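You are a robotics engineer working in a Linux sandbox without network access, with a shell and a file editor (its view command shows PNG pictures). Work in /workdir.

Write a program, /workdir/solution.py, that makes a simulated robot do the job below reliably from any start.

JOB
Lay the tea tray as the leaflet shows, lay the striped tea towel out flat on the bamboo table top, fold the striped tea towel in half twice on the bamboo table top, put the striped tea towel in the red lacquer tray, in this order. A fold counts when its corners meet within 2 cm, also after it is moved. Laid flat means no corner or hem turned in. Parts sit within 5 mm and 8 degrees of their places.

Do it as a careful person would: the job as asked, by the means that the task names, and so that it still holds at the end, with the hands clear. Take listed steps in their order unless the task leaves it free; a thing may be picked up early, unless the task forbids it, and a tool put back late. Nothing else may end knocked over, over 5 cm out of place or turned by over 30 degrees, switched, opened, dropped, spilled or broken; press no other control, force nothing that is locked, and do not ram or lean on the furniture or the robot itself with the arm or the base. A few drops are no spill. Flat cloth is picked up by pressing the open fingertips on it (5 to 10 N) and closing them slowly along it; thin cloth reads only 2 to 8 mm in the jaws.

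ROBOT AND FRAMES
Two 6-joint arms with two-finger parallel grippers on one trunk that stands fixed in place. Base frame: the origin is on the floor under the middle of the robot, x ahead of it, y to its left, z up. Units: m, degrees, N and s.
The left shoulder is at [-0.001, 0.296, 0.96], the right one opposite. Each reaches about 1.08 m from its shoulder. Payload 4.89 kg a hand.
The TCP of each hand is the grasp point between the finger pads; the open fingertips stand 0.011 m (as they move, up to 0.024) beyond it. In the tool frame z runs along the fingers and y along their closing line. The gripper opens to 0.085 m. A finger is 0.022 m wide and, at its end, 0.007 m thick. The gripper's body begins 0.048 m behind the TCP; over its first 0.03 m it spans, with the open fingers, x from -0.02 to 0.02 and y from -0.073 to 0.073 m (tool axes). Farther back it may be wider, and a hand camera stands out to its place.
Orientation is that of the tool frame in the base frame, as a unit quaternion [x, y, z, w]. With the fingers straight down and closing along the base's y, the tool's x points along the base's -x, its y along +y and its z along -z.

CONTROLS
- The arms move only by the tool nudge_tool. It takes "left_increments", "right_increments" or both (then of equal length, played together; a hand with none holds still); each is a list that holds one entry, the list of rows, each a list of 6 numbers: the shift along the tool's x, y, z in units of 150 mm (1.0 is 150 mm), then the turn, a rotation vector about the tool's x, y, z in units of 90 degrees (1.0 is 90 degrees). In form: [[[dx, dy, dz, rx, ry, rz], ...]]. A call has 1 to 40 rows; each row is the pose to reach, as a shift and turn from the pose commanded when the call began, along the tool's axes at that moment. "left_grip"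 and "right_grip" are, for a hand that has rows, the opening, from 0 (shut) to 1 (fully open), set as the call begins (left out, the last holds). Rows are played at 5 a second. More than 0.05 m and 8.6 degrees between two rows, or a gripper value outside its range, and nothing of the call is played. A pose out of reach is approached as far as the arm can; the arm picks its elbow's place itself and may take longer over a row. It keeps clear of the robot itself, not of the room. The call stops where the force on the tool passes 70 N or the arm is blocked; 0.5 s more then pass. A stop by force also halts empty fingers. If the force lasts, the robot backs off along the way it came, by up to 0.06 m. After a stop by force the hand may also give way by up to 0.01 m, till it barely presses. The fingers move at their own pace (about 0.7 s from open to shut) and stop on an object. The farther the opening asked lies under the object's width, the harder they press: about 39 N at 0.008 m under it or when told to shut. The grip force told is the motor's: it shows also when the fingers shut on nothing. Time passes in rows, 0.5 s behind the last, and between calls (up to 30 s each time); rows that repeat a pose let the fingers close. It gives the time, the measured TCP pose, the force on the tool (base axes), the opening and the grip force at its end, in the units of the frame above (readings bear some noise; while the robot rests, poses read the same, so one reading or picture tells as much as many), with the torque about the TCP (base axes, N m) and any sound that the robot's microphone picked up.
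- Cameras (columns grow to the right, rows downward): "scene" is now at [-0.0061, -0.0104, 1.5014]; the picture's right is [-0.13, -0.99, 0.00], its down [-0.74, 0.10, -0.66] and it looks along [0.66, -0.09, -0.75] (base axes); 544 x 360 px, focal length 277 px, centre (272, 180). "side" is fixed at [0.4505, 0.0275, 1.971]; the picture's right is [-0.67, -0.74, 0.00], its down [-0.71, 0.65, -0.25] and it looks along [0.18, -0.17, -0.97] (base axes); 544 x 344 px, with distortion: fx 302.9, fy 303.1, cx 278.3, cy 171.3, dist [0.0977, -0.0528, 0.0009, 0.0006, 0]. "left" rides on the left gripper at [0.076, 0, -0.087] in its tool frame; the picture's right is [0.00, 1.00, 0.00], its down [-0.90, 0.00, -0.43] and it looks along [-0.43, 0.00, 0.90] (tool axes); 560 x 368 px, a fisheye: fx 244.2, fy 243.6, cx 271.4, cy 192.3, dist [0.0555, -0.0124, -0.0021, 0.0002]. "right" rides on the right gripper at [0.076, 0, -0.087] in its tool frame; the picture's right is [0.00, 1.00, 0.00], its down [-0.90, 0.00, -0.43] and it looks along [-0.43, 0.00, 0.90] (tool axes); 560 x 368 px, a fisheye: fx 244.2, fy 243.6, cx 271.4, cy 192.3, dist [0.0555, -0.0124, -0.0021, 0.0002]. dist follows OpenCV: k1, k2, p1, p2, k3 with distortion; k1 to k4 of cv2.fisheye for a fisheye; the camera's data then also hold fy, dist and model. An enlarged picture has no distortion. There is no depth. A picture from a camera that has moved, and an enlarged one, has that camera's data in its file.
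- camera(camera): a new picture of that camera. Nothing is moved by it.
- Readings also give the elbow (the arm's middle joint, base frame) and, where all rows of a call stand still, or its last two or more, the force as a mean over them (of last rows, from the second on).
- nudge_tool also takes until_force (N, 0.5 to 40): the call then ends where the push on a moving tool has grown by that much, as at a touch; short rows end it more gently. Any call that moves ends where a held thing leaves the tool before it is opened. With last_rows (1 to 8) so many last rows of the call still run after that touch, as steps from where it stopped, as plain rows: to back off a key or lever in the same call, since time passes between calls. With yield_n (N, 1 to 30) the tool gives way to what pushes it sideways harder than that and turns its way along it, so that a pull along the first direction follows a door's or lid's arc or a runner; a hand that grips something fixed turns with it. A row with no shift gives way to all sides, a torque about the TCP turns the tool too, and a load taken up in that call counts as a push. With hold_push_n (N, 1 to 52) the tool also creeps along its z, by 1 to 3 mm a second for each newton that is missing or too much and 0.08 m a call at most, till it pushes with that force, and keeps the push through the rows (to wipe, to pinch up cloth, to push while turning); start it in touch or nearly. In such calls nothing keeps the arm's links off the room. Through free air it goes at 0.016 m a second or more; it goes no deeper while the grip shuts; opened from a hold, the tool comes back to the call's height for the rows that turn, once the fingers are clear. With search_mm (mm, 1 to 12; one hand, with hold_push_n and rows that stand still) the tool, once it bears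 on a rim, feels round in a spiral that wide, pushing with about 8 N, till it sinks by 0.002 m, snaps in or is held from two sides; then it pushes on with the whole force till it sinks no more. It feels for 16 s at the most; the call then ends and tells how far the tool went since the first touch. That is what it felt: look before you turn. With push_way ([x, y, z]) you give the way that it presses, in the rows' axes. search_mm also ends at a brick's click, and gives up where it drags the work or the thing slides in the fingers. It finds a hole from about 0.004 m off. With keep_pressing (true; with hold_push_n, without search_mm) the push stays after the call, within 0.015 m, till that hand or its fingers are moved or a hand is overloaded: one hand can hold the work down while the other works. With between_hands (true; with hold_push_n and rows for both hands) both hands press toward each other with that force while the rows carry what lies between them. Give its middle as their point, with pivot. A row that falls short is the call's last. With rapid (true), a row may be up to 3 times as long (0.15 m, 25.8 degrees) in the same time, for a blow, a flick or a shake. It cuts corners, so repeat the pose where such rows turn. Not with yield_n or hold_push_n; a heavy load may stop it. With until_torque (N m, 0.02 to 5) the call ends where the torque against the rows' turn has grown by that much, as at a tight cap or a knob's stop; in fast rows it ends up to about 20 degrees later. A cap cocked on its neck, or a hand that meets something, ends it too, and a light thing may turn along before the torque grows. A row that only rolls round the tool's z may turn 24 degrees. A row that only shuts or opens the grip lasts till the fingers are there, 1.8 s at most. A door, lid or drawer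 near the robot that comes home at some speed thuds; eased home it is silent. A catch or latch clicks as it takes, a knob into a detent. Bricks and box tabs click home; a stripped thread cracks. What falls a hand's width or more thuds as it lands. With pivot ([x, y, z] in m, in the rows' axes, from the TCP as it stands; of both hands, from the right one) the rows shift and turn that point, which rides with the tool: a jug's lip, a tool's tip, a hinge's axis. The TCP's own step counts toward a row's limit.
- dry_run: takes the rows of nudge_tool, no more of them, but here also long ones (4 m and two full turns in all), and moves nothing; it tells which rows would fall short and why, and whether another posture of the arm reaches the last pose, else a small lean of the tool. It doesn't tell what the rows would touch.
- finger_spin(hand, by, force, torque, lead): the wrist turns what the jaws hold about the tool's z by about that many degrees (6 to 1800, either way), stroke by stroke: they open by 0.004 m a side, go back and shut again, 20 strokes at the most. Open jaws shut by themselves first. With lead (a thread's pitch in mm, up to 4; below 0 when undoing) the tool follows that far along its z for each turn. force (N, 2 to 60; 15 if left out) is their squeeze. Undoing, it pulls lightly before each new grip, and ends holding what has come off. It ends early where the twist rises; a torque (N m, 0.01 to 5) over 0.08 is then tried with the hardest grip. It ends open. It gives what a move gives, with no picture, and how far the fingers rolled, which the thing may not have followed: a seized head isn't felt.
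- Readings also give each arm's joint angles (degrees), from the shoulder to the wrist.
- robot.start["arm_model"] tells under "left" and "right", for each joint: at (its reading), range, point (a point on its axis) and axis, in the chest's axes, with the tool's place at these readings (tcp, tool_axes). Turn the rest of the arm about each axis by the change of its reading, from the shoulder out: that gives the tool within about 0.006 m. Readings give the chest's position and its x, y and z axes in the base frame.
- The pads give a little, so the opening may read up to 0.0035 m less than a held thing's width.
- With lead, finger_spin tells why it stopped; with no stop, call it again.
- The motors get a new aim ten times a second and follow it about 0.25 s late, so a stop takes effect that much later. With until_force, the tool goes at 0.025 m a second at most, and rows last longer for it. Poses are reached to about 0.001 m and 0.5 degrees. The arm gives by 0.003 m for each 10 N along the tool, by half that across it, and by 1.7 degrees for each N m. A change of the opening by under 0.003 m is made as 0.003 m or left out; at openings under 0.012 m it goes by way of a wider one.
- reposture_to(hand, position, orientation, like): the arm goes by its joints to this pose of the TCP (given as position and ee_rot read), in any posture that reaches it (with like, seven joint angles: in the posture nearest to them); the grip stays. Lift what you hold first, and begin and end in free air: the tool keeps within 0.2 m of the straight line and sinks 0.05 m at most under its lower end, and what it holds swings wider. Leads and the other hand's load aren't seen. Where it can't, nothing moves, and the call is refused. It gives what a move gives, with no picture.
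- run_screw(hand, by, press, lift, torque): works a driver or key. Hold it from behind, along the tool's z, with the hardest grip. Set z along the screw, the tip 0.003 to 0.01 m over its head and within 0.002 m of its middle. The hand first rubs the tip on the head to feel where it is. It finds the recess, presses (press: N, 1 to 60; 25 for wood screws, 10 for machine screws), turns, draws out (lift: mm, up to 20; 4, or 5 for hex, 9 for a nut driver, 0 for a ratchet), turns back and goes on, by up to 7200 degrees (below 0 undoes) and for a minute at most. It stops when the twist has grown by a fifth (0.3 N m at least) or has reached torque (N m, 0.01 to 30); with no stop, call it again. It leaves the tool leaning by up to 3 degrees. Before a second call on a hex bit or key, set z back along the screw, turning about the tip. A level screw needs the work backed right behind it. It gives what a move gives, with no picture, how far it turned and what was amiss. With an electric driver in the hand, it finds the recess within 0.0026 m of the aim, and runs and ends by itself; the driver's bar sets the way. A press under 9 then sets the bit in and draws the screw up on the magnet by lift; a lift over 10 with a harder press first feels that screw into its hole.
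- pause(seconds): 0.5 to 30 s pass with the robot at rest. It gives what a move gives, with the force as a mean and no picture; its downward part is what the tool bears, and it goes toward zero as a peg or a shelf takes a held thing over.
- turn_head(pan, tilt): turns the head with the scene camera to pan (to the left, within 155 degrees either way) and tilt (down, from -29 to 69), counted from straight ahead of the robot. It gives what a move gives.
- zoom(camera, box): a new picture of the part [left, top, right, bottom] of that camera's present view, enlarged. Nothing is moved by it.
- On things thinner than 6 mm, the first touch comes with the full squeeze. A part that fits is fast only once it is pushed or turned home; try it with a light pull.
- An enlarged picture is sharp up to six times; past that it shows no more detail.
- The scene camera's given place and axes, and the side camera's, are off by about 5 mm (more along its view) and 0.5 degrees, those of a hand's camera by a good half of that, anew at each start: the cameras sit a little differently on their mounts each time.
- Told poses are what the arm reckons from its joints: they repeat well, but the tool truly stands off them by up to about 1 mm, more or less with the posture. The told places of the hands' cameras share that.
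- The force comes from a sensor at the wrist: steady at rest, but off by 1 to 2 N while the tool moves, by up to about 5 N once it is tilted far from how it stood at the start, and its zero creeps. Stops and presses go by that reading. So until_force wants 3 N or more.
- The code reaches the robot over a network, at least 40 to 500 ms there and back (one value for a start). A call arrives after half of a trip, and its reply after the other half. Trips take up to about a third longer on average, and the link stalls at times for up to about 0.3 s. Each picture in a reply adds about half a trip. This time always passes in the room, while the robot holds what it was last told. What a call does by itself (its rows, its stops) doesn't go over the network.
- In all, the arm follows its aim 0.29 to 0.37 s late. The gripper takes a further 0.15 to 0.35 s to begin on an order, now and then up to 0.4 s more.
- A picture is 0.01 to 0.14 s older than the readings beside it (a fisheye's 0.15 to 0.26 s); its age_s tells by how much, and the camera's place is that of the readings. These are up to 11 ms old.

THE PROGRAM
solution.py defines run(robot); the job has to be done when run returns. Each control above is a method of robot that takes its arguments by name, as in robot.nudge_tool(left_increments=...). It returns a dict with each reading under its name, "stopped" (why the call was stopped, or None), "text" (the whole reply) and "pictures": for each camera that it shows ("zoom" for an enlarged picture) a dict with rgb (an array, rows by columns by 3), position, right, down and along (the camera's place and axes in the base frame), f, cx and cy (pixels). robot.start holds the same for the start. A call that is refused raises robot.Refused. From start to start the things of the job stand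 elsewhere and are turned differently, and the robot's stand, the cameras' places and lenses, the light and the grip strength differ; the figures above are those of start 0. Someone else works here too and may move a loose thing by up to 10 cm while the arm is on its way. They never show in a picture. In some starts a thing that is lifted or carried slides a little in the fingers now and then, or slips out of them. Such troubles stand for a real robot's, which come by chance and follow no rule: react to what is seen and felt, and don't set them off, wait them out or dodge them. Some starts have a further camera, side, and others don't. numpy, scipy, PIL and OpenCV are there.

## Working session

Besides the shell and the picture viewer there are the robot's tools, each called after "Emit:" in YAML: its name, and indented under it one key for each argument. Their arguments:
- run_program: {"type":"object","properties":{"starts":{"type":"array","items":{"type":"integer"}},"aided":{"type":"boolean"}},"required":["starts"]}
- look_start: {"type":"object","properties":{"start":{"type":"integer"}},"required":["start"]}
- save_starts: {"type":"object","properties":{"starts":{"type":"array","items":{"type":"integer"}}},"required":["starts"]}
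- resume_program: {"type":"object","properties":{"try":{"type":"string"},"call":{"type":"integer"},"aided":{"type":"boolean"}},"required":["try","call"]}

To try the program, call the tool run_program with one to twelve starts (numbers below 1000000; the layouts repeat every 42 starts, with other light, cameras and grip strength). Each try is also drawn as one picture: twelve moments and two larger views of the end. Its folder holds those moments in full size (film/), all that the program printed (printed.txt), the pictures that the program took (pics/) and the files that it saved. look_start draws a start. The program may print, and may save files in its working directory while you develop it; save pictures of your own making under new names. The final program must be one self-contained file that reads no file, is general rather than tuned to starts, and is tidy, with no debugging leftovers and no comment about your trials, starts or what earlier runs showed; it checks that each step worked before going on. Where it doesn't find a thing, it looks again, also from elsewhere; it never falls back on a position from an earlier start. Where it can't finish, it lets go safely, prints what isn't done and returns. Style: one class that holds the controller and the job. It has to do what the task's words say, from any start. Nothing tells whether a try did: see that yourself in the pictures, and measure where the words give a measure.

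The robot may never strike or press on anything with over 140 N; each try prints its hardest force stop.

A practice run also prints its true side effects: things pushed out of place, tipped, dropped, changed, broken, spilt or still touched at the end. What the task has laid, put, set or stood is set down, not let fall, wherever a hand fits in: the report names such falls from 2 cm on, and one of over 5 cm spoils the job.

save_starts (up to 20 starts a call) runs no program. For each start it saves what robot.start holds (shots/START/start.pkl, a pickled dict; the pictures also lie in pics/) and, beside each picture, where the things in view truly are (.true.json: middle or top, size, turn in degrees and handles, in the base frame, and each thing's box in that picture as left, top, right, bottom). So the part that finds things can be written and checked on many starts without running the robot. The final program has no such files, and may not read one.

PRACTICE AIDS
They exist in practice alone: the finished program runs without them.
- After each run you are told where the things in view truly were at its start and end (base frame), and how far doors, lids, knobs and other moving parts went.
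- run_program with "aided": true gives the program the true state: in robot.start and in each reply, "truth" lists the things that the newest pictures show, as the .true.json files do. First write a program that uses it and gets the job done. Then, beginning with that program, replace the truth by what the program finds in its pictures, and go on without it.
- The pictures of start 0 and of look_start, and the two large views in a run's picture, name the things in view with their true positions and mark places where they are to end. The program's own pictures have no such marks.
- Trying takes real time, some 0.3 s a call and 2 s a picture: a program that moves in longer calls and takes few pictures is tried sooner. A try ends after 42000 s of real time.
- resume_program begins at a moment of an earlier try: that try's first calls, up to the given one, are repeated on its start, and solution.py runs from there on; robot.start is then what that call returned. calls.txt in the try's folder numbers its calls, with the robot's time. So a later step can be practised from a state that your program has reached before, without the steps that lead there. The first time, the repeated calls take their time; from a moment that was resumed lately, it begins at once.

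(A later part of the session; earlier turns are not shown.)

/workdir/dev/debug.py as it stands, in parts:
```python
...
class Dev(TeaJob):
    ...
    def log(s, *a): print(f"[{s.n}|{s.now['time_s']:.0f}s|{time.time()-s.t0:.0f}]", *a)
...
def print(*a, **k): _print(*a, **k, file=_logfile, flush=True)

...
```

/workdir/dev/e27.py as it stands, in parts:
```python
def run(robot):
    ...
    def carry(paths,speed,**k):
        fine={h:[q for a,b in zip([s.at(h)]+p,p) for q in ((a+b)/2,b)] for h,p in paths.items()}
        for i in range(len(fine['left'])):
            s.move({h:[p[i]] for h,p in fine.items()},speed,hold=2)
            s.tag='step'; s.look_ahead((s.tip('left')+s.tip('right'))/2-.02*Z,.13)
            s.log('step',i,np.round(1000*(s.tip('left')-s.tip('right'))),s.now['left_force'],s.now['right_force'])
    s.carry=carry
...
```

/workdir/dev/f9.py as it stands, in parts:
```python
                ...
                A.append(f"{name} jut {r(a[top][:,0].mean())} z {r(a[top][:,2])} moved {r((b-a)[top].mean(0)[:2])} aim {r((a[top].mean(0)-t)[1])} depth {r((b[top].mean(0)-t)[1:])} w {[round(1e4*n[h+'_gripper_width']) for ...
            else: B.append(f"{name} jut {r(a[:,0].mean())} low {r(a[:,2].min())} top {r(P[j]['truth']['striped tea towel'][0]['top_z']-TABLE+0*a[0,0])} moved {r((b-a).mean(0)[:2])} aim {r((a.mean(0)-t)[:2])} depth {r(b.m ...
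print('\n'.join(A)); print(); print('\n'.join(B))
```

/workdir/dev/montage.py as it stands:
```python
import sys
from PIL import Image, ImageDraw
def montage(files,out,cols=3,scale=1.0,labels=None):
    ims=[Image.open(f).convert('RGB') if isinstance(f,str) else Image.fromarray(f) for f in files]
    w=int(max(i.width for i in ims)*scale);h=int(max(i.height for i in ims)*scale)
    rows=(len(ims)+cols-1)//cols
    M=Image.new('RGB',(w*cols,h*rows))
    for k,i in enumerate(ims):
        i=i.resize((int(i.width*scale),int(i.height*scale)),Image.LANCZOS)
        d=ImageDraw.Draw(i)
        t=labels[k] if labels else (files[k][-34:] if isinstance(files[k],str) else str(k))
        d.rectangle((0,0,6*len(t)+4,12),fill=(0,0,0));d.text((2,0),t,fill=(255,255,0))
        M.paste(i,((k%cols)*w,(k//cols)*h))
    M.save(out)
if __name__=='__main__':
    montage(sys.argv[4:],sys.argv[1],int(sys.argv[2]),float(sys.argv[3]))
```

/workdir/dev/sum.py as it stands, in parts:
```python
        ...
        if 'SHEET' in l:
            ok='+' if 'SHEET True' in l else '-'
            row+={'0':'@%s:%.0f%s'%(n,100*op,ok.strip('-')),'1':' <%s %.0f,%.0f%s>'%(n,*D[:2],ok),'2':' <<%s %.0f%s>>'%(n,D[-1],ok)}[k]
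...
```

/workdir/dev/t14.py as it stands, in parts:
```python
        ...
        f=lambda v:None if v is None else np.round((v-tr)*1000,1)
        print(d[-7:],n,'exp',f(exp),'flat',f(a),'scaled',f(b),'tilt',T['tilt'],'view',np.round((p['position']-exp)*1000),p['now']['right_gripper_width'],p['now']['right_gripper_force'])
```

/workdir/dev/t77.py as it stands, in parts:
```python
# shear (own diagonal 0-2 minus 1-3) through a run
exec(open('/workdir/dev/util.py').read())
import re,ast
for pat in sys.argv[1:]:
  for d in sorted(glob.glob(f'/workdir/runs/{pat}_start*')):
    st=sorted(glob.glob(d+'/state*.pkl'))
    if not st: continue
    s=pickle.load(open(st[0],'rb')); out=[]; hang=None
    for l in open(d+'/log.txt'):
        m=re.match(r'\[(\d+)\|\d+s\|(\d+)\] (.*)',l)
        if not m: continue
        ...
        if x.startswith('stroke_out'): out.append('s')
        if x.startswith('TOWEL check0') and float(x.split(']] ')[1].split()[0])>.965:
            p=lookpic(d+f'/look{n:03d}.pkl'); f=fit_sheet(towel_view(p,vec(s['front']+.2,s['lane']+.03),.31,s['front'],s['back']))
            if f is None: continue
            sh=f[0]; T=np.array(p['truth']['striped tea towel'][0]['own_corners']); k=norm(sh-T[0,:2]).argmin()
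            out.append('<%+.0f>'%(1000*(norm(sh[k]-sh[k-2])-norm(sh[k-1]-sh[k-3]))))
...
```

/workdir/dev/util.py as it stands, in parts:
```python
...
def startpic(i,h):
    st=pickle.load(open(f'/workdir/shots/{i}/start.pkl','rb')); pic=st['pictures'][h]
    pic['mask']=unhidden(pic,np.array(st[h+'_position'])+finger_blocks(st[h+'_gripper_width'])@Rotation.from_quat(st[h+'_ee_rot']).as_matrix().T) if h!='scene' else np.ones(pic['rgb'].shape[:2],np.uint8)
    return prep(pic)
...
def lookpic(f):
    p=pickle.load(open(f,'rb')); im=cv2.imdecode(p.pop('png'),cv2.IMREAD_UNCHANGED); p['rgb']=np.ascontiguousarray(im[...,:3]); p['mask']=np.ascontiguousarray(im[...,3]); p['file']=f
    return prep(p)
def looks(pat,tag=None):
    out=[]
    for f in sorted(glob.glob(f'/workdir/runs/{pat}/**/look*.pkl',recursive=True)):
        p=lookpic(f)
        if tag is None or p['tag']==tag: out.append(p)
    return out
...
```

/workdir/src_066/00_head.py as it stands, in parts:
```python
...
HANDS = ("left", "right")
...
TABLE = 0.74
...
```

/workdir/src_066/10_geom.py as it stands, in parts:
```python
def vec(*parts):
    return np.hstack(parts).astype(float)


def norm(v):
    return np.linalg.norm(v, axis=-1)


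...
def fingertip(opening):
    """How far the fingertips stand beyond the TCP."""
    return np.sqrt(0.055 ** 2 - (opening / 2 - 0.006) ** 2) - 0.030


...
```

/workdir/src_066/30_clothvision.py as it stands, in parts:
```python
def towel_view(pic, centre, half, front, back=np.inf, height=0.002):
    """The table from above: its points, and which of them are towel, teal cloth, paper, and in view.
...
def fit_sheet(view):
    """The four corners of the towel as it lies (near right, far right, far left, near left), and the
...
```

```bash
cd /workdir; python3 dev/t75.py 052 053 059 065 066 2>&1 | cut -c1-250; cat src/10_geom.py
```

```text
052_11 own 0 z [4 9 1 1] gap 4 3 5 4 | h [3 -5 10] [3 -5 0] | q20 [[6 -2 0] [2 -2 10] [-8 2 13] [0 1 10]] | E16 [[4 -5 0] [1 -1 7] [-8 1 8] [2 5 10]] REJ
052_12 own 1 z [1 1 2 2] gap 2 2 1 1 | h [1 5 0] [-1 3 4] | q8 [[-2 2 0] [3 2 1] [-1 -1 4] [-1 -2 7]] | E11 [[-2 -1 0] [3 1 1] [1 0 4] [-1 1 11]] 
052_13 own 0 z [5 10 1 1] gap 2 2 5 3 | h [3 -9 11] [5 -4 1] | q16 [[6 -1 0] [1 -2 9] [-1 0 10] [-5 2 11]] | E15 [[4 -5 0] [0 -2 6] [0 2 7] [-4 6 8]] 
052_27 own 1 z [1 3 4 3] gap 5 2 1 0 | h [1 5 1] [0 6 3] | q18 [[0 -2 0] [6 -2 1] [-9 5 8] [2 0 13]] | E14 [[-4 -4 0] [5 -4 1] [-1 4 2] [1 4 11]] REJ
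052_31 own 0 z [6 16 1 1] gap 1 3 2 3 | h [5 -15 17] [2 -7 0] | q14 [[5 3 0] [-5 1 10] [3 -1 8] [-2 -2 11]] | E13 [[4 0 0] [-4 2 8] [6 -2 8] [-5 0 10]] 
052_7 own 0 z [1 3 1 1] gap 1 3 2 1 | h [1 -5 5] [1 -7 2] | q12 [[2 2 0] [-4 2 4] [3 -2 9] [-2 -2 11]] | E10 [[2 -2 0] [-4 1 2] [6 1 2] [-4 1 6]] 
052_8 own 1 z [9 1 3 5] gap 2 4 2 1 | h [2 3 4] [0 3 4] | q14 [[0 0 0] [2 -2 2] [-2 4 3] [0 0 14]] | E15 [[-3 -2 0] [2 -2 2] [1 3 3] [-1 2 14]] 
053_42 own 3 z [6 3 1 4] gap 0 3 4 3 | h [1 6 1] [2 9 1] | q13 [[-6 1 0] [1 0 3] [1 0 6] [5 -2 6]] | E15 [[-6 -2 0] [1 0 4] [3 0 9] [3 2 11]] 
053_43 own 1 z [1 7 9 13] gap 1 3 2 1 | h [3 6 3] [3 8 13] | q20 [[-7 5 0] [-1 2 2] [2 -2 0] [6 -6 11]] | E13 [[-7 1 0] [0 1 1] [3 -2 0] [3 -1 8]] 
053_44 own 0 z [8 1 1 1] gap 3 3 5 3 | h [0 -5 4] [3 -5 0] | q10 [[2 2 0] [-4 2 5] [2 -2 6] [-2 -2 8]] | E10 [[0 -1 0] [-4 3 3] [6 -2 4] [-2 0 7]] 
053_46 own 2 z [1 1 7 2] gap 1 1 2 1 | h [-1 -6 0] [2 -7 7] | q17 [[-1 1 5] [-7 1 6] [9 -1 0] [-2 -2 11]] | E17 [[-2 0 7] [-6 1 8] [9 -2 0] [-2 0 12]] 
053_56 own 0 z [8 17 1 1] gap 2 6 5 1 | h [8 -13 18] [4 -5 1] | q10 [[2 1 0] [-5 -1 7] [3 0 7] [-1 -1 9]] | E10 [[2 -1 0] [-4 0 6] [6 0 7] [-4 1 9]] 
053_60 own 0 z [1 1 2 1] gap 1 3 4 1 | h [0 -7 2] [1 -1 2] | q12 [[6 -2 0] [2 -1 1] [-4 3 4] [-4 -1 7]] | E10 [[4 -2 0] [0 -2 1] [-1 3 3] [-4 0 6]] 
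059_136 own 0 z [11 1 1 1] gap 2 3 6 4 | h [4 -5 2] [-4 -13 1] | q15 [[6 2 0] [1 0 2] [-2 2 7] [-4 -4 10]] | E13 [[3 -3 0] [2 0 2] [-1 1 2] [-5 3 8]] REJ
059_141 own 3 z [10 1 1 2] gap 3 4 2 3 | h [2 7 0] [-1 6 2] | q22 [[-6 1 0] [1 0 1] [-2 2 13] [8 -3 17]] | E13 [[-7 0 0] [0 -2 0] [3 2 3] [5 2 4]] 
059_145 own 1 z [1 1 3 4] gap 5 4 3 3 | h [-4 17 0] [0 5 3] | q14 [[-8 1 1] [6 2 0] [-2 0 4] [4 -4 7]] | E14 [[-7 -1 0] [5 1 1] [1 1 3] [2 -2 11]] 
059_199 own 2 z [10 1 1 11] gap 3 0 3 2 | h [0 -4 2] [1 -6 3] | q17 [[2 3 0] [-1 3 2] [1 -1 11] [-2 -4 15]] | E21 [[2 0 0] [-1 3 2] [4 0 10] [-6 -2 19]] 
059_61 own 0 z [7 1 1 1] gap 1 2 2 4 | h [-1 -5 4] [0 -6 3] | q11 [[0 2 0] [-4 2 4] [6 -2 3] [-1 -2 5]] | E16 [[-1 0 0] [-6 2 3] [9 -2 2] [-1 0 4]] 
059_84 own 2 z [8 8 7 8] gap 1 4 4 0 | h [5 -7 11] [4 -5 6] | q25 [[8 1 0] [2 -1 11] [-4 1 9] [-6 -2 20]] | E19 [[5 -2 0] [2 0 3] [1 2 4] [-9 1 13]] 
065_100 own 0 z [6 9 1 1] gap 1 3 5 3 | h [4 -7 12] [3 -5 0] | q15 [[6 2 0] [0 -2 9] [-2 1 10] [-3 -1 11]] | E17 [[4 -2 0] [2 -1 10] [0 1 12] [-6 1 13]] 
065_103 own 0 z [5 5 1 1] gap 1 3 6 2 | h [1 -9 8] [2 -7 1] | q19 [[8 0 0] [2 0 5] [-2 0 6] [-8 -1 9]] | E18 [[6 -2 0] [4 -1 7] [1 1 7] [-10 2 8]] 
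065_107 own 0 z [3 5 4 1] gap 1 2 4 0 | h [1 -10 7] [2 -9 3] | q14 [[7 -2 0] [-2 -4 5] [-4 4 6] [-2 2 7]] | E15 [[5 -6 0] [-3 -3 3] [-3 6 2] [1 3 2]] REJ
065_107 own 0 z [1 16 3 1] gap 2 5 2 1 | h [7 -6 17] [0 -2 2] | q10 [[2 0 0] [0 0 6] [0 2 8] [-3 -2 9]] | E13 [[0 -6 0] [2 0 4] [4 4 6] [-6 3 8]] 
065_111 own 0 z [13 8 2 1] gap 1 4 5 2 | h [4 -10 10] [2 -8 2] | q21 [[10 1 0] [2 -2 8] [-3 2 8] [-8 0 10]] | E21 [[7 -4 0] [2 -2 7] [0 2 7] [-10 4 9]] 
065_112 own 0 z [16 9 4 1] gap 1 5 4 2 | h [4 -8 11] [1 -3 4] | q12 [[5 1 0] [0 0 6] [-2 1 7] [-3 -2 8]] | E13 [[4 -4 0] [1 0 5] [1 2 7] [-5 2 8]] 
065_86 own 1 z [9 1 15 1] gap 1 3 2 5 | h [0 7 0] [8 9 11] | q13 [[-5 0 0] [2 0 0] [-1 1 2] [4 0 10]] | E18 [[-7 -3 0] [2 -2 0] [2 0 1] [3 4 13]] REJ
065_87 own 0 z [6 5 3 1] gap 1 3 3 1 | h [0 -10 7] [1 -9 2] | q13 [[3 2 0] [-7 3 7] [5 -2 4] [-2 -3 7]] | E14 [[0 -2 0] [-6 2 4] [8 0 3] [-3 -2 6]] 
065_88 own 3 z [5 2 1 1] gap 1 6 3 1 | h [3 4 2] [1 8 0] | q7 [[-2 0 0] [2 -2 1] [-2 4 3] [2 0 4]] | E8 [[-3 -3 0] [3 -2 1] [1 2 2] [-1 4 3]] 
065_91 own 3 z [13 5 1 1] gap 3 4 4 1 | h [1 4 7] [0 5 2] | q11 [[-2 1 0] [2 0 5] [0 1 6] [0 -2 10]] | E25 [[-4 -7 0] [4 2 21] [1 2 22] [-2 2 23]] 
065_93 own 1 z [2 5 7 8] gap 2 5 1 0 | h [3 5 4] [0 4 11] | q23 [[-7 7 0] [-3 5 5] [3 -6 1] [7 -7 12]] | E18 [[-9 5 0] [0 6 4] [4 -6 1] [4 -4 9]] 
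065_95 own 1 z [7 1 11 1] gap 1 4 1 5 | h [4 2 1] [0 4 11] | q11 [[0 -1 0] [4 -3 0] [-2 4 0] [-2 0 9]] | E15 [[-1 -2 0] [6 -2 1] [0 4 1] [-4 2 11]] 
065_96 own 1 z [1 1 6 8] gap 3 3 2 1 | h [4 7 -2] [1 7 2] | q8 [[-1 1 0] [5 -1 0] [-3 0 2] [0 -1 6]] | E12 [[-1 -1 0] [6 0 2] [-2 1 3] [-2 1 11]] 
066_253 own 1 z [1 1 9 8] gap 4 3 4 2 | h [2 2 0] [3 6 10] | q24 [[-8 6 4] [-5 9 7] [7 -7 0] [7 -8 16]] | E22 [[-8 1 2] [-6 10 4] [8 -7 0] [6 -3 13]] 
066_258 own 0 z [12 9 1 1] gap 1 3 5 2 | h [3 -8 11] [4 -5 0] | q20 [[8 -2 0] [6 -4 8] [-4 4 6] [-10 2 8]] | E24 [[9 -4 0] [5 -4 9] [-2 4 9] [-12 4 9]] REJ
066_260 own 0 z [3 9 1 1] gap 2 4 2 2 | h [0 -15 9] [3 -7 0] | q17 [[6 4 0] [-8 4 9] [5 -4 8] [-2 -4 10]] | E15 [[4 0 0] [-6 3 9] [6 -3 8] [-4 -1 9]] 
066_266 own 0 z [4 14 1 1] gap 1 6 4 4 | h [9 -10 16] [2 -4 0] | q15 [[3 4 0] [-3 -1 10] [1 0 13] [0 -3 13]] | E13 [[2 -2 0] [-1 -2 9] [2 2 11] [-2 0 12]] 
066_267 own 0 z [8 14 1 1] gap 3 7 5 9 | h [10 -11 17] [-8 -18 5] | q29 [[10 6 0] [4 0 10] [0 4 20] [-14 -10 7]] | E25 [[8 -2 0] [4 -2 12] [4 5 19] [-16 -2 7]] 
066_269 own 1 z [8 1 5 16] gap 4 5 1 1 | h [2 9 -2] [2 6 11] | q19 [[-4 1 0] [3 0 0] [-2 3 3] [4 -4 16]] | E16 [[-3 0 0] [4 -1 2] [1 1 3] [-1 -1 16]] 
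066_270 own 0 z [4 16 1 1] gap 3 7 3 1 | h [7 -10 16] [1 -1 1] | q16 [[5 -2 0] [0 -4 10] [-3 5 11] [-3 2 13]] | E16 [[5 -3 0] [2 -4 9] [-2 4 9] [-5 4 10]] 
066_272 own 0 z [1 1 1 1] gap 3 2 5 3 | h [0 -3 2] [3 -6 0] | q7 [[2 1 0] [0 1 2] [-2 1 3] [-1 -3 5]] | E7 [[0 -4 0] [0 0 2] [1 2 3] [-2 1 5]] 
066_273 own 3 z [4 6 2 1] gap 1 3 4 2 | h [3 -2 4] [3 0 3] | q10 [[2 -1 0] [0 -2 3] [0 0 6] [-4 3 7]] | E16 [[0 -4 0] [3 -2 3] [2 0 7] [-5 8 9]] 
066_274 own 0 z [9 5 3 1] gap 1 2 3 1 | h [1 -4 9] [1 -8 2] | q10 [[0 2 0] [-4 3 7] [4 -2 4] [-2 -4 7]] | E13 [[0 0 0] [-4 4 5] [7 -2 3] [-4 0 7]] 


def vec(*parts):
    return np.hstack(parts).astype(float)


def norm(v):
    return np.linalg.norm(v, axis=-1)


def unit(v):
    return np.asarray(v, float) / max(norm(v), 1e-9)


def heading(v):
    return np.degrees(np.arctan2(v[1], v[0]))


def towards(degrees):
    return np.stack([np.cos(np.radians(degrees)), np.sin(np.radians(degrees))], -1)


def wrap(degrees, period=360.0):
    return (degrees + period / 2) % period - period / 2


def rot(axis, degrees):
    return cv2.Rodrigues(unit(axis) * np.radians(degrees))[0]


def rotvec(R):
    return Rotation.from_matrix(R).as_rotvec()


def pose(position, yaw=0.0, lean=(0.0, 0.0)):
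    """A hand's pose: TCP, turn about the vertical, and the level way (degrees) the fingertips swing."""
    return vec(position, yaw, lean)


def above(p, height):
    return p + vec(height * Z, 0, 0, 0)


def axes(p):
    """The tool's axes at a pose."""
    swing = cv2.Rodrigues(np.radians([p[5], -p[4], 0.0]))[0]
    return swing @ rot(Z, p[3]) @ np.diag([-1.0, 1.0, -1.0])


def pose_of(position, R):
    lean = unit(R[:2, 2]) * np.degrees(np.arccos(np.clip(-R[2, 2], -1, 1)))
    turn = axes(pose(position, 0.0, lean)).T @ R
    return pose(position, -heading(turn[:2, 0]), lean)


def arm_chain(model, chest):
    """The moving joints of an arm, in the base frame."""
    keep = [i for i, a in enumerate(model["axis"]) if norm(a) > 0.5]
    return {"keep": keep, "at": np.array(model["at"])[keep], "range": np.array(model["range"])[keep],
            "point": np.array(model["point"])[keep] + chest, "axis": [unit(model["axis"][i]) for i in keep],
            "tcp": np.array(model["tcp"]) + chest, "axes": np.array(model["tool_axes"]).T}


def forward(arm, joints):
    """TCP, tool axes, joint points and joint axes of an arm."""
    R, t, points, ways = np.eye(3), np.zeros(3), [], []
    for p, a, angle in zip(arm["point"], arm["axis"], np.radians(joints - arm["at"])):
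        points.append(R @ p + t)
        ways.append(R @ a)
        turn = cv2.Rodrigues(a * angle)[0]
        t, R = t + R @ (p - turn @ p), R @ turn
    return R @ arm["tcp"] + t, R @ arm["axes"], np.array(points), np.array(ways)


def inverse(arm, p, joints):
    """Joint angles for a pose, well inside their ranges and near the given ones, or None."""
    R, (low, high) = axes(p), (arm["range"] + JOINT_MARGINS).T
    for _ in range(30):
        tcp, now, points, ways = forward(arm, joints)
        error = vec(p[:3] - tcp, 0.3 * cv2.Rodrigues(R @ now.T)[0].ravel())
        if norm(error) < 5e-4:
            return joints
        J = np.vstack([np.cross(ways, tcp - points).T, 0.3 * ways.T])
        step = np.degrees(np.linalg.solve(J.T @ J + 1e-4 * np.eye(6), J.T @ error))
        joints = np.clip(joints + step * min(1, 30 / np.abs(step).max()), low, high)
    return None


def fingertip(opening):
    """How far the fingertips stand beyond the TCP."""
    return np.sqrt(0.055 ** 2 - (opening / 2 - 0.006) ** 2) - 0.030


def tip_pose(spot, yaw, lean, opening):
    """The pose at which the fingertips have their lowest edge at a spot."""
    p = pose(spot, yaw, lean)
    R = axes(p)
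    p[:3] += np.abs(R[2, :2]) @ (0.011, opening / 2 + 0.007) * Z - fingertip(opening) * R[:, 2]
    return p


def laying_track(end, way, length, drag):
    """Fingertip places that lay hanging cloth out behind them, so that its hem trails from the first touch."""
    height = np.array([1.02, 0.95, 0.83, 0.62, 0.36, 0.1, 0]) * length
    return end + np.outer((LAYING - 1) * (length + drag), way) + np.outer(height, Z)


def trailing_track(start, goal, last):
    """Fingertip places that draw the folded towel by its near left corner over a rim, to arrive with a heading;
    and how far the towel has swung round at each of them."""
    way = vec(towards(last), 0)
    knots = [start, start + (0.03, 0.055, 0.01), np.maximum(goal - 0.24 * way, start + (0.03, 0.075, 0.027)),
             goal - 0.07 * way + 0.022 * Z, goal]
    spots = np.vstack([np.linspace(a, b, 7)[1:] for a, b in zip(knots, knots[1:])])
    axle, swings = start[:2] + TRAILING * towards(-40), []
    for spot in spots[:, :2]:
        axle = spot + TRAILING * unit(axle - spot)
        swings.append(wrap(heading(axle - spot) + 40))
    return spots, swings


def finger_sections(opening):
    """Cross-sections (z, half width, inner y, outer y) of a finger, from its tip back."""
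    tip, y = fingertip(opening), opening / 2
    return [(tip, 0.011, y, y + 0.007), (tip - 0.037, 0.0135, y, y + 0.017),
            (tip - 0.05, 0.018, y, y + 0.03), (-0.078, 0.02, 0.035, 0.073)]


def hand_hull(opening):
    """Points on the outside of the gripper and its camera, in the tool's axes."""
    sections = np.array(finger_sections(opening))
    sections = np.vstack([np.linspace(a, b, 4) for a, b in zip(sections, sections[1:])])
    fingers = [(a * x, side * y, z) for z, x, *ys in sections for y in ys for a in (-1, 0, 1) for side in (-1, 1)]
    body = [(*0.04 * towards(a), z) for a in range(0, 360, 45) for z in (-0.08, -0.12)]
    camera = [(0.076 + x, y, -0.095 + z) for x in (-0.02, 0.03) for y in (-0.025, 0, 0.025) for z in (-0.025, 0.02)]
    return np.array(fingers + body + camera)


def arm_balls(arm, joints):
    """The forearm and the wrist as balls: rows of x, y, z and radius."""
    tcp, R, points, _ = forward(arm, joints)
    chain = [*points[2:5], tcp - 0.242 * R[:, 2], tcp - 0.12 * R[:, 2]]
    balls = np.vstack([np.linspace(a + 0.02 * unit(a - b), b, 10) for a, b in zip(chain, chain[1:])])
    return np.c_[balls, np.full(len(balls), 0.05)]
```

```bash
cd /workdir; python3 dev/t72.py 065 066 2>&1 | cut -c1-260
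```

```text
065_100 292 bx 278 tips [-13 576 6] [-13 443 5] -> [262 561 10] [256 432 12] m 7 pred -8 | top0 [[-8 17 -9] [-4 19 -9]] top1 [[-5 16 20] [0 15 17]] top2 [[0 15 22] [2 11 18]] bmove [[0 0] [0 0] [0 13]] end [-6 0]
065_103 213 bx 284 tips [-12 565 6] [-13 432 5] -> [265 552 10] [260 427 11] m 2 pred -17 | top0 [[-6 18 -4] [0 19 -6]] top1 [[-2 14 16] [4 14 13]] top2 [[-3 14 18] [-2 11 15]] bmove [[0 0] [0 1] [1 12]] end [-10 0]
065_107 202 bx 283 tips [-13 574 5] [-13 446 5] -> [267 565 12] [265 439 12] m 2 pred -14 | top0 [[-10 25 -6] [-1 26 -5]] top1 [[-6 18 22] [4 17 20]] top2 [[0 16 23] [-4 13 20]] bmove [[0 0] [0 1] [2 21]] end [-6 6]
065_107 627 bx 275 tips [-13 577 6] [-12 447 5] -> [263 568 11] [259 442 11] m 10 pred -2 | top0 [[-8 24 -7] [-7 23 -8]] top1 [[-5 18 22] [-5 16 18]] top2 [[0 17 23] [5 13 20]] bmove [[0 0] [4 2] [6 7]] end [-2 0]
065_111 228 bx 282 tips [-12 565 6] [-13 434 5] -> [262 558 8] [268 432 13] m 4 pred -17 | top0 [[-8 21 -5] [-2 21 -7]] top1 [[-5 15 19] [1 15 16]] top2 [[0 15 21] [-1 11 17]] bmove [[0 0] [2 1] [1 26]] end [-12 2]
065_112 228 bx 278 tips [-13 574 7] [-12 444 5] -> [262 567 9] [262 440 13] m 7 pred -9 | top0 [[-8 21 -8] [-4 21 -13]] top1 [[-5 15 18] [-3 13 15]] top2 [[2 14 20] [6 10 16]] bmove [[0 0] [2 1] [2 25]] end [-5 -1]
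065_86 401 bx 273 tips [-11 567 5] [-14 430 3] -> [263 558 12] [265 426 18] m 14 pred 4 | top0 [[-16 20 -6] [-7 13 11]] top1 [[-12 14 18] [-3 17 22]] top2 [[14 11 19] [-2 17 23]] bmove [[0 0] [1 0] [0 9]] end [3 0]
065_86 645 bx 270 tips [-11 567 6] [-14 435 4] -> [264 560 9] [259 428 17] m 17 pred 11 | top0 [[-12 22 -15] [-11 19 -2]] top1 [[-11 15 17] [-8 15 18]] top2 [[12 11 19] [2 14 19]] bmove [[0 0] [2 0] [0 21]] end [5 0]
065_87 273 bx 280 tips [-12 569 4] [-13 434 4] -> [265 555 12] [260 425 13] m 6 pred -9 | top0 [[-12 17 -8] [-4 16 -7]] top1 [[-12 10 14] [-3 10 12]] top2 [[8 10 14] [6 8 12]] bmove [[0 0] [0 -1] [0 5]] end [4 -5]
065_88 241 bx 276 tips [-13 573 5] [-12 442 5] -> [270 566 10] [261 440 11] m 9 pred 4 | top0 [[-11 20 -4] [-2 22 -2]] top1 [[-6 15 17] [0 17 21]] top2 [[9 11 18] [-4 16 22]] bmove [[0 0] [3 0] [5 12]] end [0 3]
065_91 283 bx 276 tips [-12 561 6] [-13 430 5] -> [265 553 8] [260 425 11] m 10 pred -1 | top0 [[-7 19 -19] [-4 19 -13]] top1 [[-7 11 14] [-4 14 19]] top2 [[11 9 16] [1 14 20]] bmove [[0 0] [1 0] [0 22]] end [0 -1]
065_93 288 bx 276 tips [-13 569 5] [-12 436 4] -> [269 548 10] [250 424 12] m 9 pred 2 | top0 [[-6 20 2] [-4 20 -14]] top1 [[-9 9 12] [-9 9 11]] top2 [[6 10 13] [14 7 11]] bmove [[-1 1] [-3 2] [-3 12]] end [10 -12]
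065_95 285 bx 274 tips [-12 552 5] [-9 420 6] -> [263 555 10] [262 426 12] m 12 pred 1 | top0 [[-10 23 -13] [-9 22 7]] top1 [[-5 17 18] [-5 18 22]] top2 [[6 13 19] [0 17 22]] bmove [[0 0] [2 0] [2 30]] end [-3 4]
065_96 202 bx 279 tips [-12 559 6] [-12 429 6] -> [266 551 10] [260 426 10] m 7 pred -6 | top0 [[-10 23 -11] [-4 23 -3]] top1 [[-5 16 18] [1 17 20]] top2 [[7 12 19] [-5 16 21]] bmove [[0 0] [2 0] [4 30]] end [-4 0]
066_253 300 bx 274 tips [-13 579 5] [-13 450 6] -> [267 571 11] [260 446 10] m 11 pred 4 | top0 [[-5 19 2] [-3 22 -18]] top1 [[-10 7 11] [-12 7 9]] top2 [[7 8 11] [17 5 8]] bmove [[-5 0] [-7 1] [-6 16]] end [14 -15]
066_258 241 bx 278 tips [-12 561 6] [-14 425 5] -> [260 550 11] [263 418 11] m 8 pred -11 | top0 [[-5 15 -9] [-1 18 -8]] top1 [[-3 16 19] [3 15 17]] top2 [[-3 16 21] [-2 13 18]] bmove [[0 0] [2 0] [4 34]] end [-14 5]
066_260 262 bx 282 tips [-13 578 5] [-13 444 5] -> [270 560 10] [257 433 12] m 3 pred -9 | top0 [[-8 17 -11] [-1 20 -8]] top1 [[-8 12 16] [1 13 14]] top2 [[6 12 16] [4 10 15]] bmove [[0 0] [0 1] [1 12]] end [2 -7]
066_266 391 bx 277 tips [-13 556 5] [-13 422 4] -> [266 546 10] [264 418 14] m 8 pred -4 | top0 [[-10 16 -7] [-6 18 -7]] top1 [[-8 12 15] [-5 12 13]] top2 [[3 12 16] [6 8 13]] bmove [[0 0] [2 1] [2 17]] end [0 -3]
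066_267 387 bx 280 tips [-13 550 5] [-13 417 5] -> [266 540 10] [266 411 12] m 5 pred -9 | top0 [[-7 19 -7] [6 8 0]] top1 [[-6 16 20] [14 4 4]] top2 [[0 14 21] [-12 3 3]] bmove [[0 0] [4 2] [2 18]] end [-14 -6]
066_269 352 bx 276 tips [-12 567 6] [-14 437 5] -> [266 559 9] [262 432 12] m 10 pred 0 | top0 [[-10 18 -15] [-7 18 2]] top1 [[-9 14 16] [-3 15 18]] top2 [[12 10 18] [0 14 20]] bmove [[0 0] [2 2] [2 18]] end [2 -1]
066_270 262 bx 276 tips [-13 558 6] [-13 424 5] -> [262 553 9] [263 424 12] m 9 pred -5 | top0 [[-8 21 -7] [-6 22 -9]] top1 [[-7 15 19] [-4 14 17]] top2 [[3 15 21] [7 11 18]] bmove [[0 0] [3 1] [4 14]] end [-6 6]
066_272 202 bx 276 tips [-13 557 5] [-13 426 5] -> [264 542 11] [259 417 12] m 9 pred -4 | top0 [[-9 18 -9] [-4 20 -8]] top1 [[-6 15 18] [-2 15 15]] top2 [[2 15 19] [4 12 16]] bmove [[0 0] [1 1] [0 19]] end [-2 -2]
066_273 217 bx 274 tips [-12 549 5] [-14 418 4] -> [262 548 11] [264 419 10] m 12 pred -1 | top0 [[-11 18 -4] [-8 22 -13]] top1 [[-7 16 19] [-5 16 17]] top2 [[1 14 19] [7 11 18]] bmove [[0 0] [2 0] [2 31]] end [-3 3]
066_274 202 bx 276 tips [-13 562 5] [-12 429 5] -> [264 550 10] [262 420 11] m 9 pred -2 | top0 [[-9 20 -9] [-3 19 -8]] top1 [[-12 8 11] [-4 9 10]] top2 [[10 8 13] [8 6 12]] bmove [[-1 1] [0 0] [0 8]] end [3 -6]
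```

```bash
cd /workdir; cat > dev/t80.py <<'EOF'
# fold-2: shear, grip mode, tension, end offsets
exec(open('/workdir/dev/util.py').read())
import re,ast
def tip(n,h): return np.array(n[h+'_position'])+fingertip(n[h+'_gripper_width'])*Rotation.from_quat(n[h+'_ee_rot']).as_matrix()[:,2]
rows=[]
r=lambda v:str(np.round(v).astype(int).tolist()).replace(', ',' ')
for pat in sys.argv[1:]:
  for d in sorted(glob.glob(f'/workdir/runs/{pat}_start*')):
    fs=sorted(glob.glob(d+'/look*.pkl')); P=[pickle.load(open(f,'rb')) for f in fs]
    st=sorted(glob.glob(d+'/state*.pkl'))
    if not st: continue
    s=pickle.load(open(st[0],'rb')); O=vec(s['front'],s['wall'],TABLE)
    flats=[]; last=None
    for l in open(d+'/log.txt'):
        m=re.match(r'\[(\d+)\|\d+s\|(\d+)\] (.*)',l)
        if not m: continue
        if m[3].startswith('TOWEL check'): last=m[3][11]
        if m[3].startswith('SHEET True') and last=='0': flats.append(int(m[1]))
    for i in range(len(P)-3):
        if [p['tag'] for p in P[i:i+4]]==['faces','faces','snap','survey']:
            n=int(fs[i][-7:-4]); nf=max(f for f in flats if f<n)
            p=lookpic(d+f'/look{nf:03d}.pkl'); sh=fit_sheet(towel_view(p,vec(s['front']+.2,s['lane']+.03),.31,s['front'],s['back']))[0]
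            shear=1000*(norm(sh[0]-sh[2])-norm(sh[1]-sh[3]))
            F=np.array(p['truth']['striped tea towel'][0]['own_corners'])[:,:2]; o=[norm(F-sh[k]).argmin() for k in (2,3,0,1)]
            a,b=P[i+1]['now'],P[i+2]['now']; C=[1000*(np.array(p['truth']['striped tea towel'][0]['own_corners'])-O)[o] for p in (P[i-1],P[i+1],P[i+2],P[i+3])]
            T={k+h[0]:1000*(tip(q,h)-O) for k,q in (('a',a),('b',b)) for h in HANDS}
            e=C[3][2:,:2].mean(0)-C[3][:2,:2].mean(0); t0=(C[0][2:]-T['al']).mean(0); t1=(C[1][2:]-T['al']).mean(0)
            ten=(a['right_force'][1]-a['left_force'][1])/2
            print(d.split('/')[-1].replace('start',''),n,'own',o[0],'shear %+.0f'%shear,'t0',r(t0),'t1',r(t1),'span %.0f'%(T['al'][1]-T['ar'][1]),'ten %.1f'%ten,'w',a['left_gripper_width'],a['right_gripper_width'],'end',r(e),'FL-NL',r((C[3][0]-C[3][1])[:2]),'NR-FR',r((C[3][2]-C[3][3])[:2]))
            rows.append([shear,*t0,*t1,ten,*e])
np.save('/tmp/f2.npy',rows)
EOF
python3 dev/t80.py 059 065 066 2>&1 | cut -c1-200
```

```text
059_110 656 own 1 shear +4 t0 [0 2 -1] t1 [-4 -4 5] span 134 ten 6.5 w 0.0016 0.008 end [-16 -20] FL-NL [-6 3] NR-FR [61 32]
059_110 800 own 1 shear -8 t0 [-4 5 -3] t1 [-10 -6 0] span 135 ten 4.3 w 0.0016 0.0044 end [-33 -65] FL-NL [-9 0] NR-FR [98 102]
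059_136 206 own 0 shear +7 t0 [-4 13 -5] t1 [-5 7 9] span 136 ten 4.2 w 0.0025 0.0025 end [-6 -2] FL-NL [5 3] NR-FR [2 5]
059_136 600 own 2 shear +10 t0 [-2 16 -2] t1 [0 11 14] span 138 ten 1.5 w 0.0025 0.0025 end [0 3] FL-NL [2 0] NR-FR [-4 4]
059_136 748 own 1 shear +2 t0 [-7 16 -5] t1 [-7 13 16] span 133 ten 3.6 w 0.0032 0.0025 end [16 -14] FL-NL [-2 1] NR-FR [-5 -1]
059_141 400 own 0 shear +5 t0 [-8 15 -7] t1 [-7 11 13] span 137 ten 6.0 w 0.0029 0.0029 end [5 4] FL-NL [6 3] NR-FR [-2 4]
059_141 722 own 3 shear -5 t0 [-5 19 -16] t1 [-7 13 15] span 133 ten 7.2 w 0.0032 0.0029 end [6 -1] FL-NL [-7 1] NR-FR [-10 5]
059_145 194 own 1 shear -15 t0 [-4 16 -7] t1 [-3 10 13] span 138 ten 2.6 w 0.0023 0.0029 end [1 -4] FL-NL [-14 -1] NR-FR [-6 4]
059_179 303 own 0 shear +13 t0 [-6 14 -6] t1 [-5 9 10] span 138 ten 2.9 w 0.0023 0.0023 end [4 0] FL-NL [8 1] NR-FR [3 -1]
059_179 457 own 0 shear +8 t0 [-5 11 -11] t1 [-11 5 6] span 137 ten 4.8 w 0.0023 0.0032 end [-5 -2] FL-NL [7 2] NR-FR [1 3]
059_188 278 own 1 shear -7 t0 [-9 13 -5] t1 [-14 2 2] span 136 ten 2.9 w 0.0039 0.0039 end [21 -32] FL-NL [-3 0] NR-FR [3 -21]
059_199 675 own 2 shear +3 t0 [-4 14 -7] t1 [-4 10 13] span 137 ten 1.2 w 0.0024 0.0024 end [-1 -6] FL-NL [3 0] NR-FR [3 3]
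059_61 194 own 0 shear +6 t0 [-5 17 -7] t1 [-2 14 15] span 134 ten 6.2 w 0.0044 0.0023 end [4 -4] FL-NL [4 0] NR-FR [7 0]
059_84 495 own 2 shear +1 t0 [-4 16 -5] t1 [2 14 15] span 136 ten 10.2 w 0.0022 0.0041 end [-10 0] FL-NL [5 2] NR-FR [3 3]
059_85 310 own 0 shear +6 t0 [-12 12 0] t1 [-6 9 11] span 141 ten 6.2 w 0.0029 0.0025 end [11 -14] FL-NL [4 3] NR-FR [2 0]
059_85 571 own 0 shear +7 t0 [-7 10 0] t1 [-11 5 6] span 143 ten 2.7 w 0.0044 0.0025 end [6 -8] FL-NL [7 5] NR-FR [-2 6]
065_100 284 own 0 shear +6 t0 [-6 18 -9] t1 [-3 16 19] span 133 ten 4.7 w 0.0024 0.0048 end [-6 0] FL-NL [6 4] NR-FR [1 2]
065_103 205 own 0 shear +10 t0 [-3 19 -5] t1 [1 14 15] span 132 ten 4.1 w 0.0049 0.0024 end [-10 0] FL-NL [7 0] NR-FR [7 1]
065_107 194 own 0 shear +13 t0 [-6 25 -6] t1 [-1 17 21] span 128 ten 9.9 w 0.0025 0.0025 end [-6 6] FL-NL [9 1] NR-FR [-2 3]
065_107 619 own 0 shear +3 t0 [-8 23 -7] t1 [-5 17 20] span 130 ten 9.9 w 0.0025 0.0025 end [-2 0] FL-NL [2 -1] NR-FR [3 3]
065_111 220 own 0 shear +10 t0 [-5 21 -6] t1 [-2 15 18] span 131 ten 8.9 w 0.0032 0.0025 end [-12 2] FL-NL [8 3] NR-FR [5 2]
065_112 220 own 0 shear +4 t0 [-6 21 -10] t1 [-4 14 17] span 130 ten 8.3 w 0.0024 0.0024 end [-5 -1] FL-NL [5 1] NR-FR [1 3]
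065_86 393 own 1 shear -15 t0 [-12 17 2] t1 [-8 16 20] span 136 ten 0.7 w 0.0025 0.0025 end [3 0] FL-NL [-7 0] NR-FR [-5 1]
065_86 637 own 3 shear -3 t0 [-11 20 -8] t1 [-9 15 18] span 132 ten 7.4 w 0.0032 0.0036 end [5 0] FL-NL [-1 2] NR-FR [-3 0]
065_87 265 own 0 shear +10 t0 [-8 16 -8] t1 [-7 10 13] span 135 ten 3.3 w 0.0024 0.0024 end [4 -5] FL-NL [10 -1] NR-FR [7 1]
065_88 233 own 3 shear -5 t0 [-7 21 -3] t1 [-3 16 19] span 131 ten 6.6 w 0.004 0.0025 end [0 3] FL-NL [-5 2] NR-FR [-3 4]
065_91 275 own 3 shear -2 t0 [-5 19 -16] t1 [-5 13 16] span 130 ten 7.6 w 0.0024 0.0024 end [0 -1] FL-NL [-5 1] NR-FR [-1 3]
065_93 280 own 1 shear -5 t0 [-5 20 -6] t1 [-9 9 12] span 133 ten 3.1 w 0.0024 0.008 end [10 -12] FL-NL [-4 2] NR-FR [-4 1]
065_95 277 own 1 shear -4 t0 [-9 22 -3] t1 [-5 17 20] span 132 ten 6.4 w 0.0024 0.0029 end [-3 4] FL-NL [-4 2] NR-FR [0 4]
065_96 194 own 1 shear -7 t0 [-7 23 -7] t1 [-2 17 19] span 129 ten 5.3 w 0.0024 0.0024 end [-4 0] FL-NL [-6 2] NR-FR [-3 1]
066_253 292 own 1 shear -5 t0 [-4 21 -8] t1 [-11 7 10] span 129 ten 4.2 w 0.0027 0.0032 end [14 -15] FL-NL [-3 -3] NR-FR [0 1]
066_258 233 own 0 shear +6 t0 [-3 17 -8] t1 [0 16 18] span 136 ten 3.6 w 0.0024 0.0024 end [-14 5] FL-NL [3 2] NR-FR [5 2]
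066_260 254 own 0 shear +6 t0 [-5 18 -10] t1 [-4 12 15] span 134 ten 2.2 w 0.0036 0.0024 end [2 -7] FL-NL [14 0] NR-FR [7 0]
066_266 383 own 0 shear +5 t0 [-8 17 -7] t1 [-6 12 14] span 134 ten 1.8 w 0.0032 0.0023 end [0 -3] FL-NL [6 5] NR-FR [1 3]
066_267 379 own 0 shear +10 t0 [0 14 -4] t1 [4 10 12] span 133 ten 2.4 w 0.0032 0.0023 end [-14 -6] FL-NL [6 5] NR-FR [14 13]
066_269 344 own 1 shear -6 t0 [-8 18 -7] t1 [-6 14 17] span 130 ten 4.9 w 0.0028 0.0025 end [2 -1] FL-NL [-7 1] NR-FR [-6 7]
066_270 254 own 0 shear +2 t0 [-7 22 -8] t1 [-6 15 18] span 134 ten 3.7 w 0.0027 0.0027 end [-6 6] FL-NL [5 2] NR-FR [0 3]
066_272 194 own 0 shear +5 t0 [-6 19 -9] t1 [-4 15 16] span 131 ten 4.0 w 0.0041 0.0024 end [-2 -2] FL-NL [2 0] NR-FR [-1 4]
066_273 209 own 3 shear +3 t0 [-9 20 -8] t1 [-6 16 18] span 131 ten 3.1 w 0.0041 0.0028 end [-3 3] FL-NL [2 1] NR-FR [4 -3]
066_274 194 own 0 shear +8 t0 [-6 19 -8] t1 [-8 8 11] span 133 ten 2.0 w 0.0023 0.0081 end [3 -6] FL-NL [4 -1] NR-FR [6 2]
```

```bash
cd /workdir; cat dev/lk2.py; python3 dev/lk2.py 4 380 066_253:292-292 065_93:280-280 066_274:194-194 065_87:265-265 065_107:194-194 065_96:194-194 066_258:233-233 065_103:205-205 065_111:220-220 065_95:277-277 066_260:254-254 066_270:254-254
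```

```text
# usage: lk2.py cols width run:lo-hi ...
exec(open('/workdir/dev/util.py').read())
a=sys.argv; w=int(a[2]); L=[]
for spec in a[3:]:
    r,g=spec.split(':'); lo,hi=map(int,(g.split('-')*2)[:2])
    L+=[lookpic(f) for f in sorted(glob.glob(f'/workdir/runs/{r.replace("_","_start")}/look*.pkl')) if lo<=int(f.split('look')[-1][:-4])<=hi]
im=lambda p:cv2.resize(p['rgb'],(w,w*p['rgb'].shape[0]//p['rgb'].shape[1]),interpolation=cv2.INTER_AREA)
montage([im(p) for p in L],'view/m.jpg',int(a[1]),1,[p['file'].split('start')[-1][:-4].replace('look','')+' '+p['tag'] for p in L])
```

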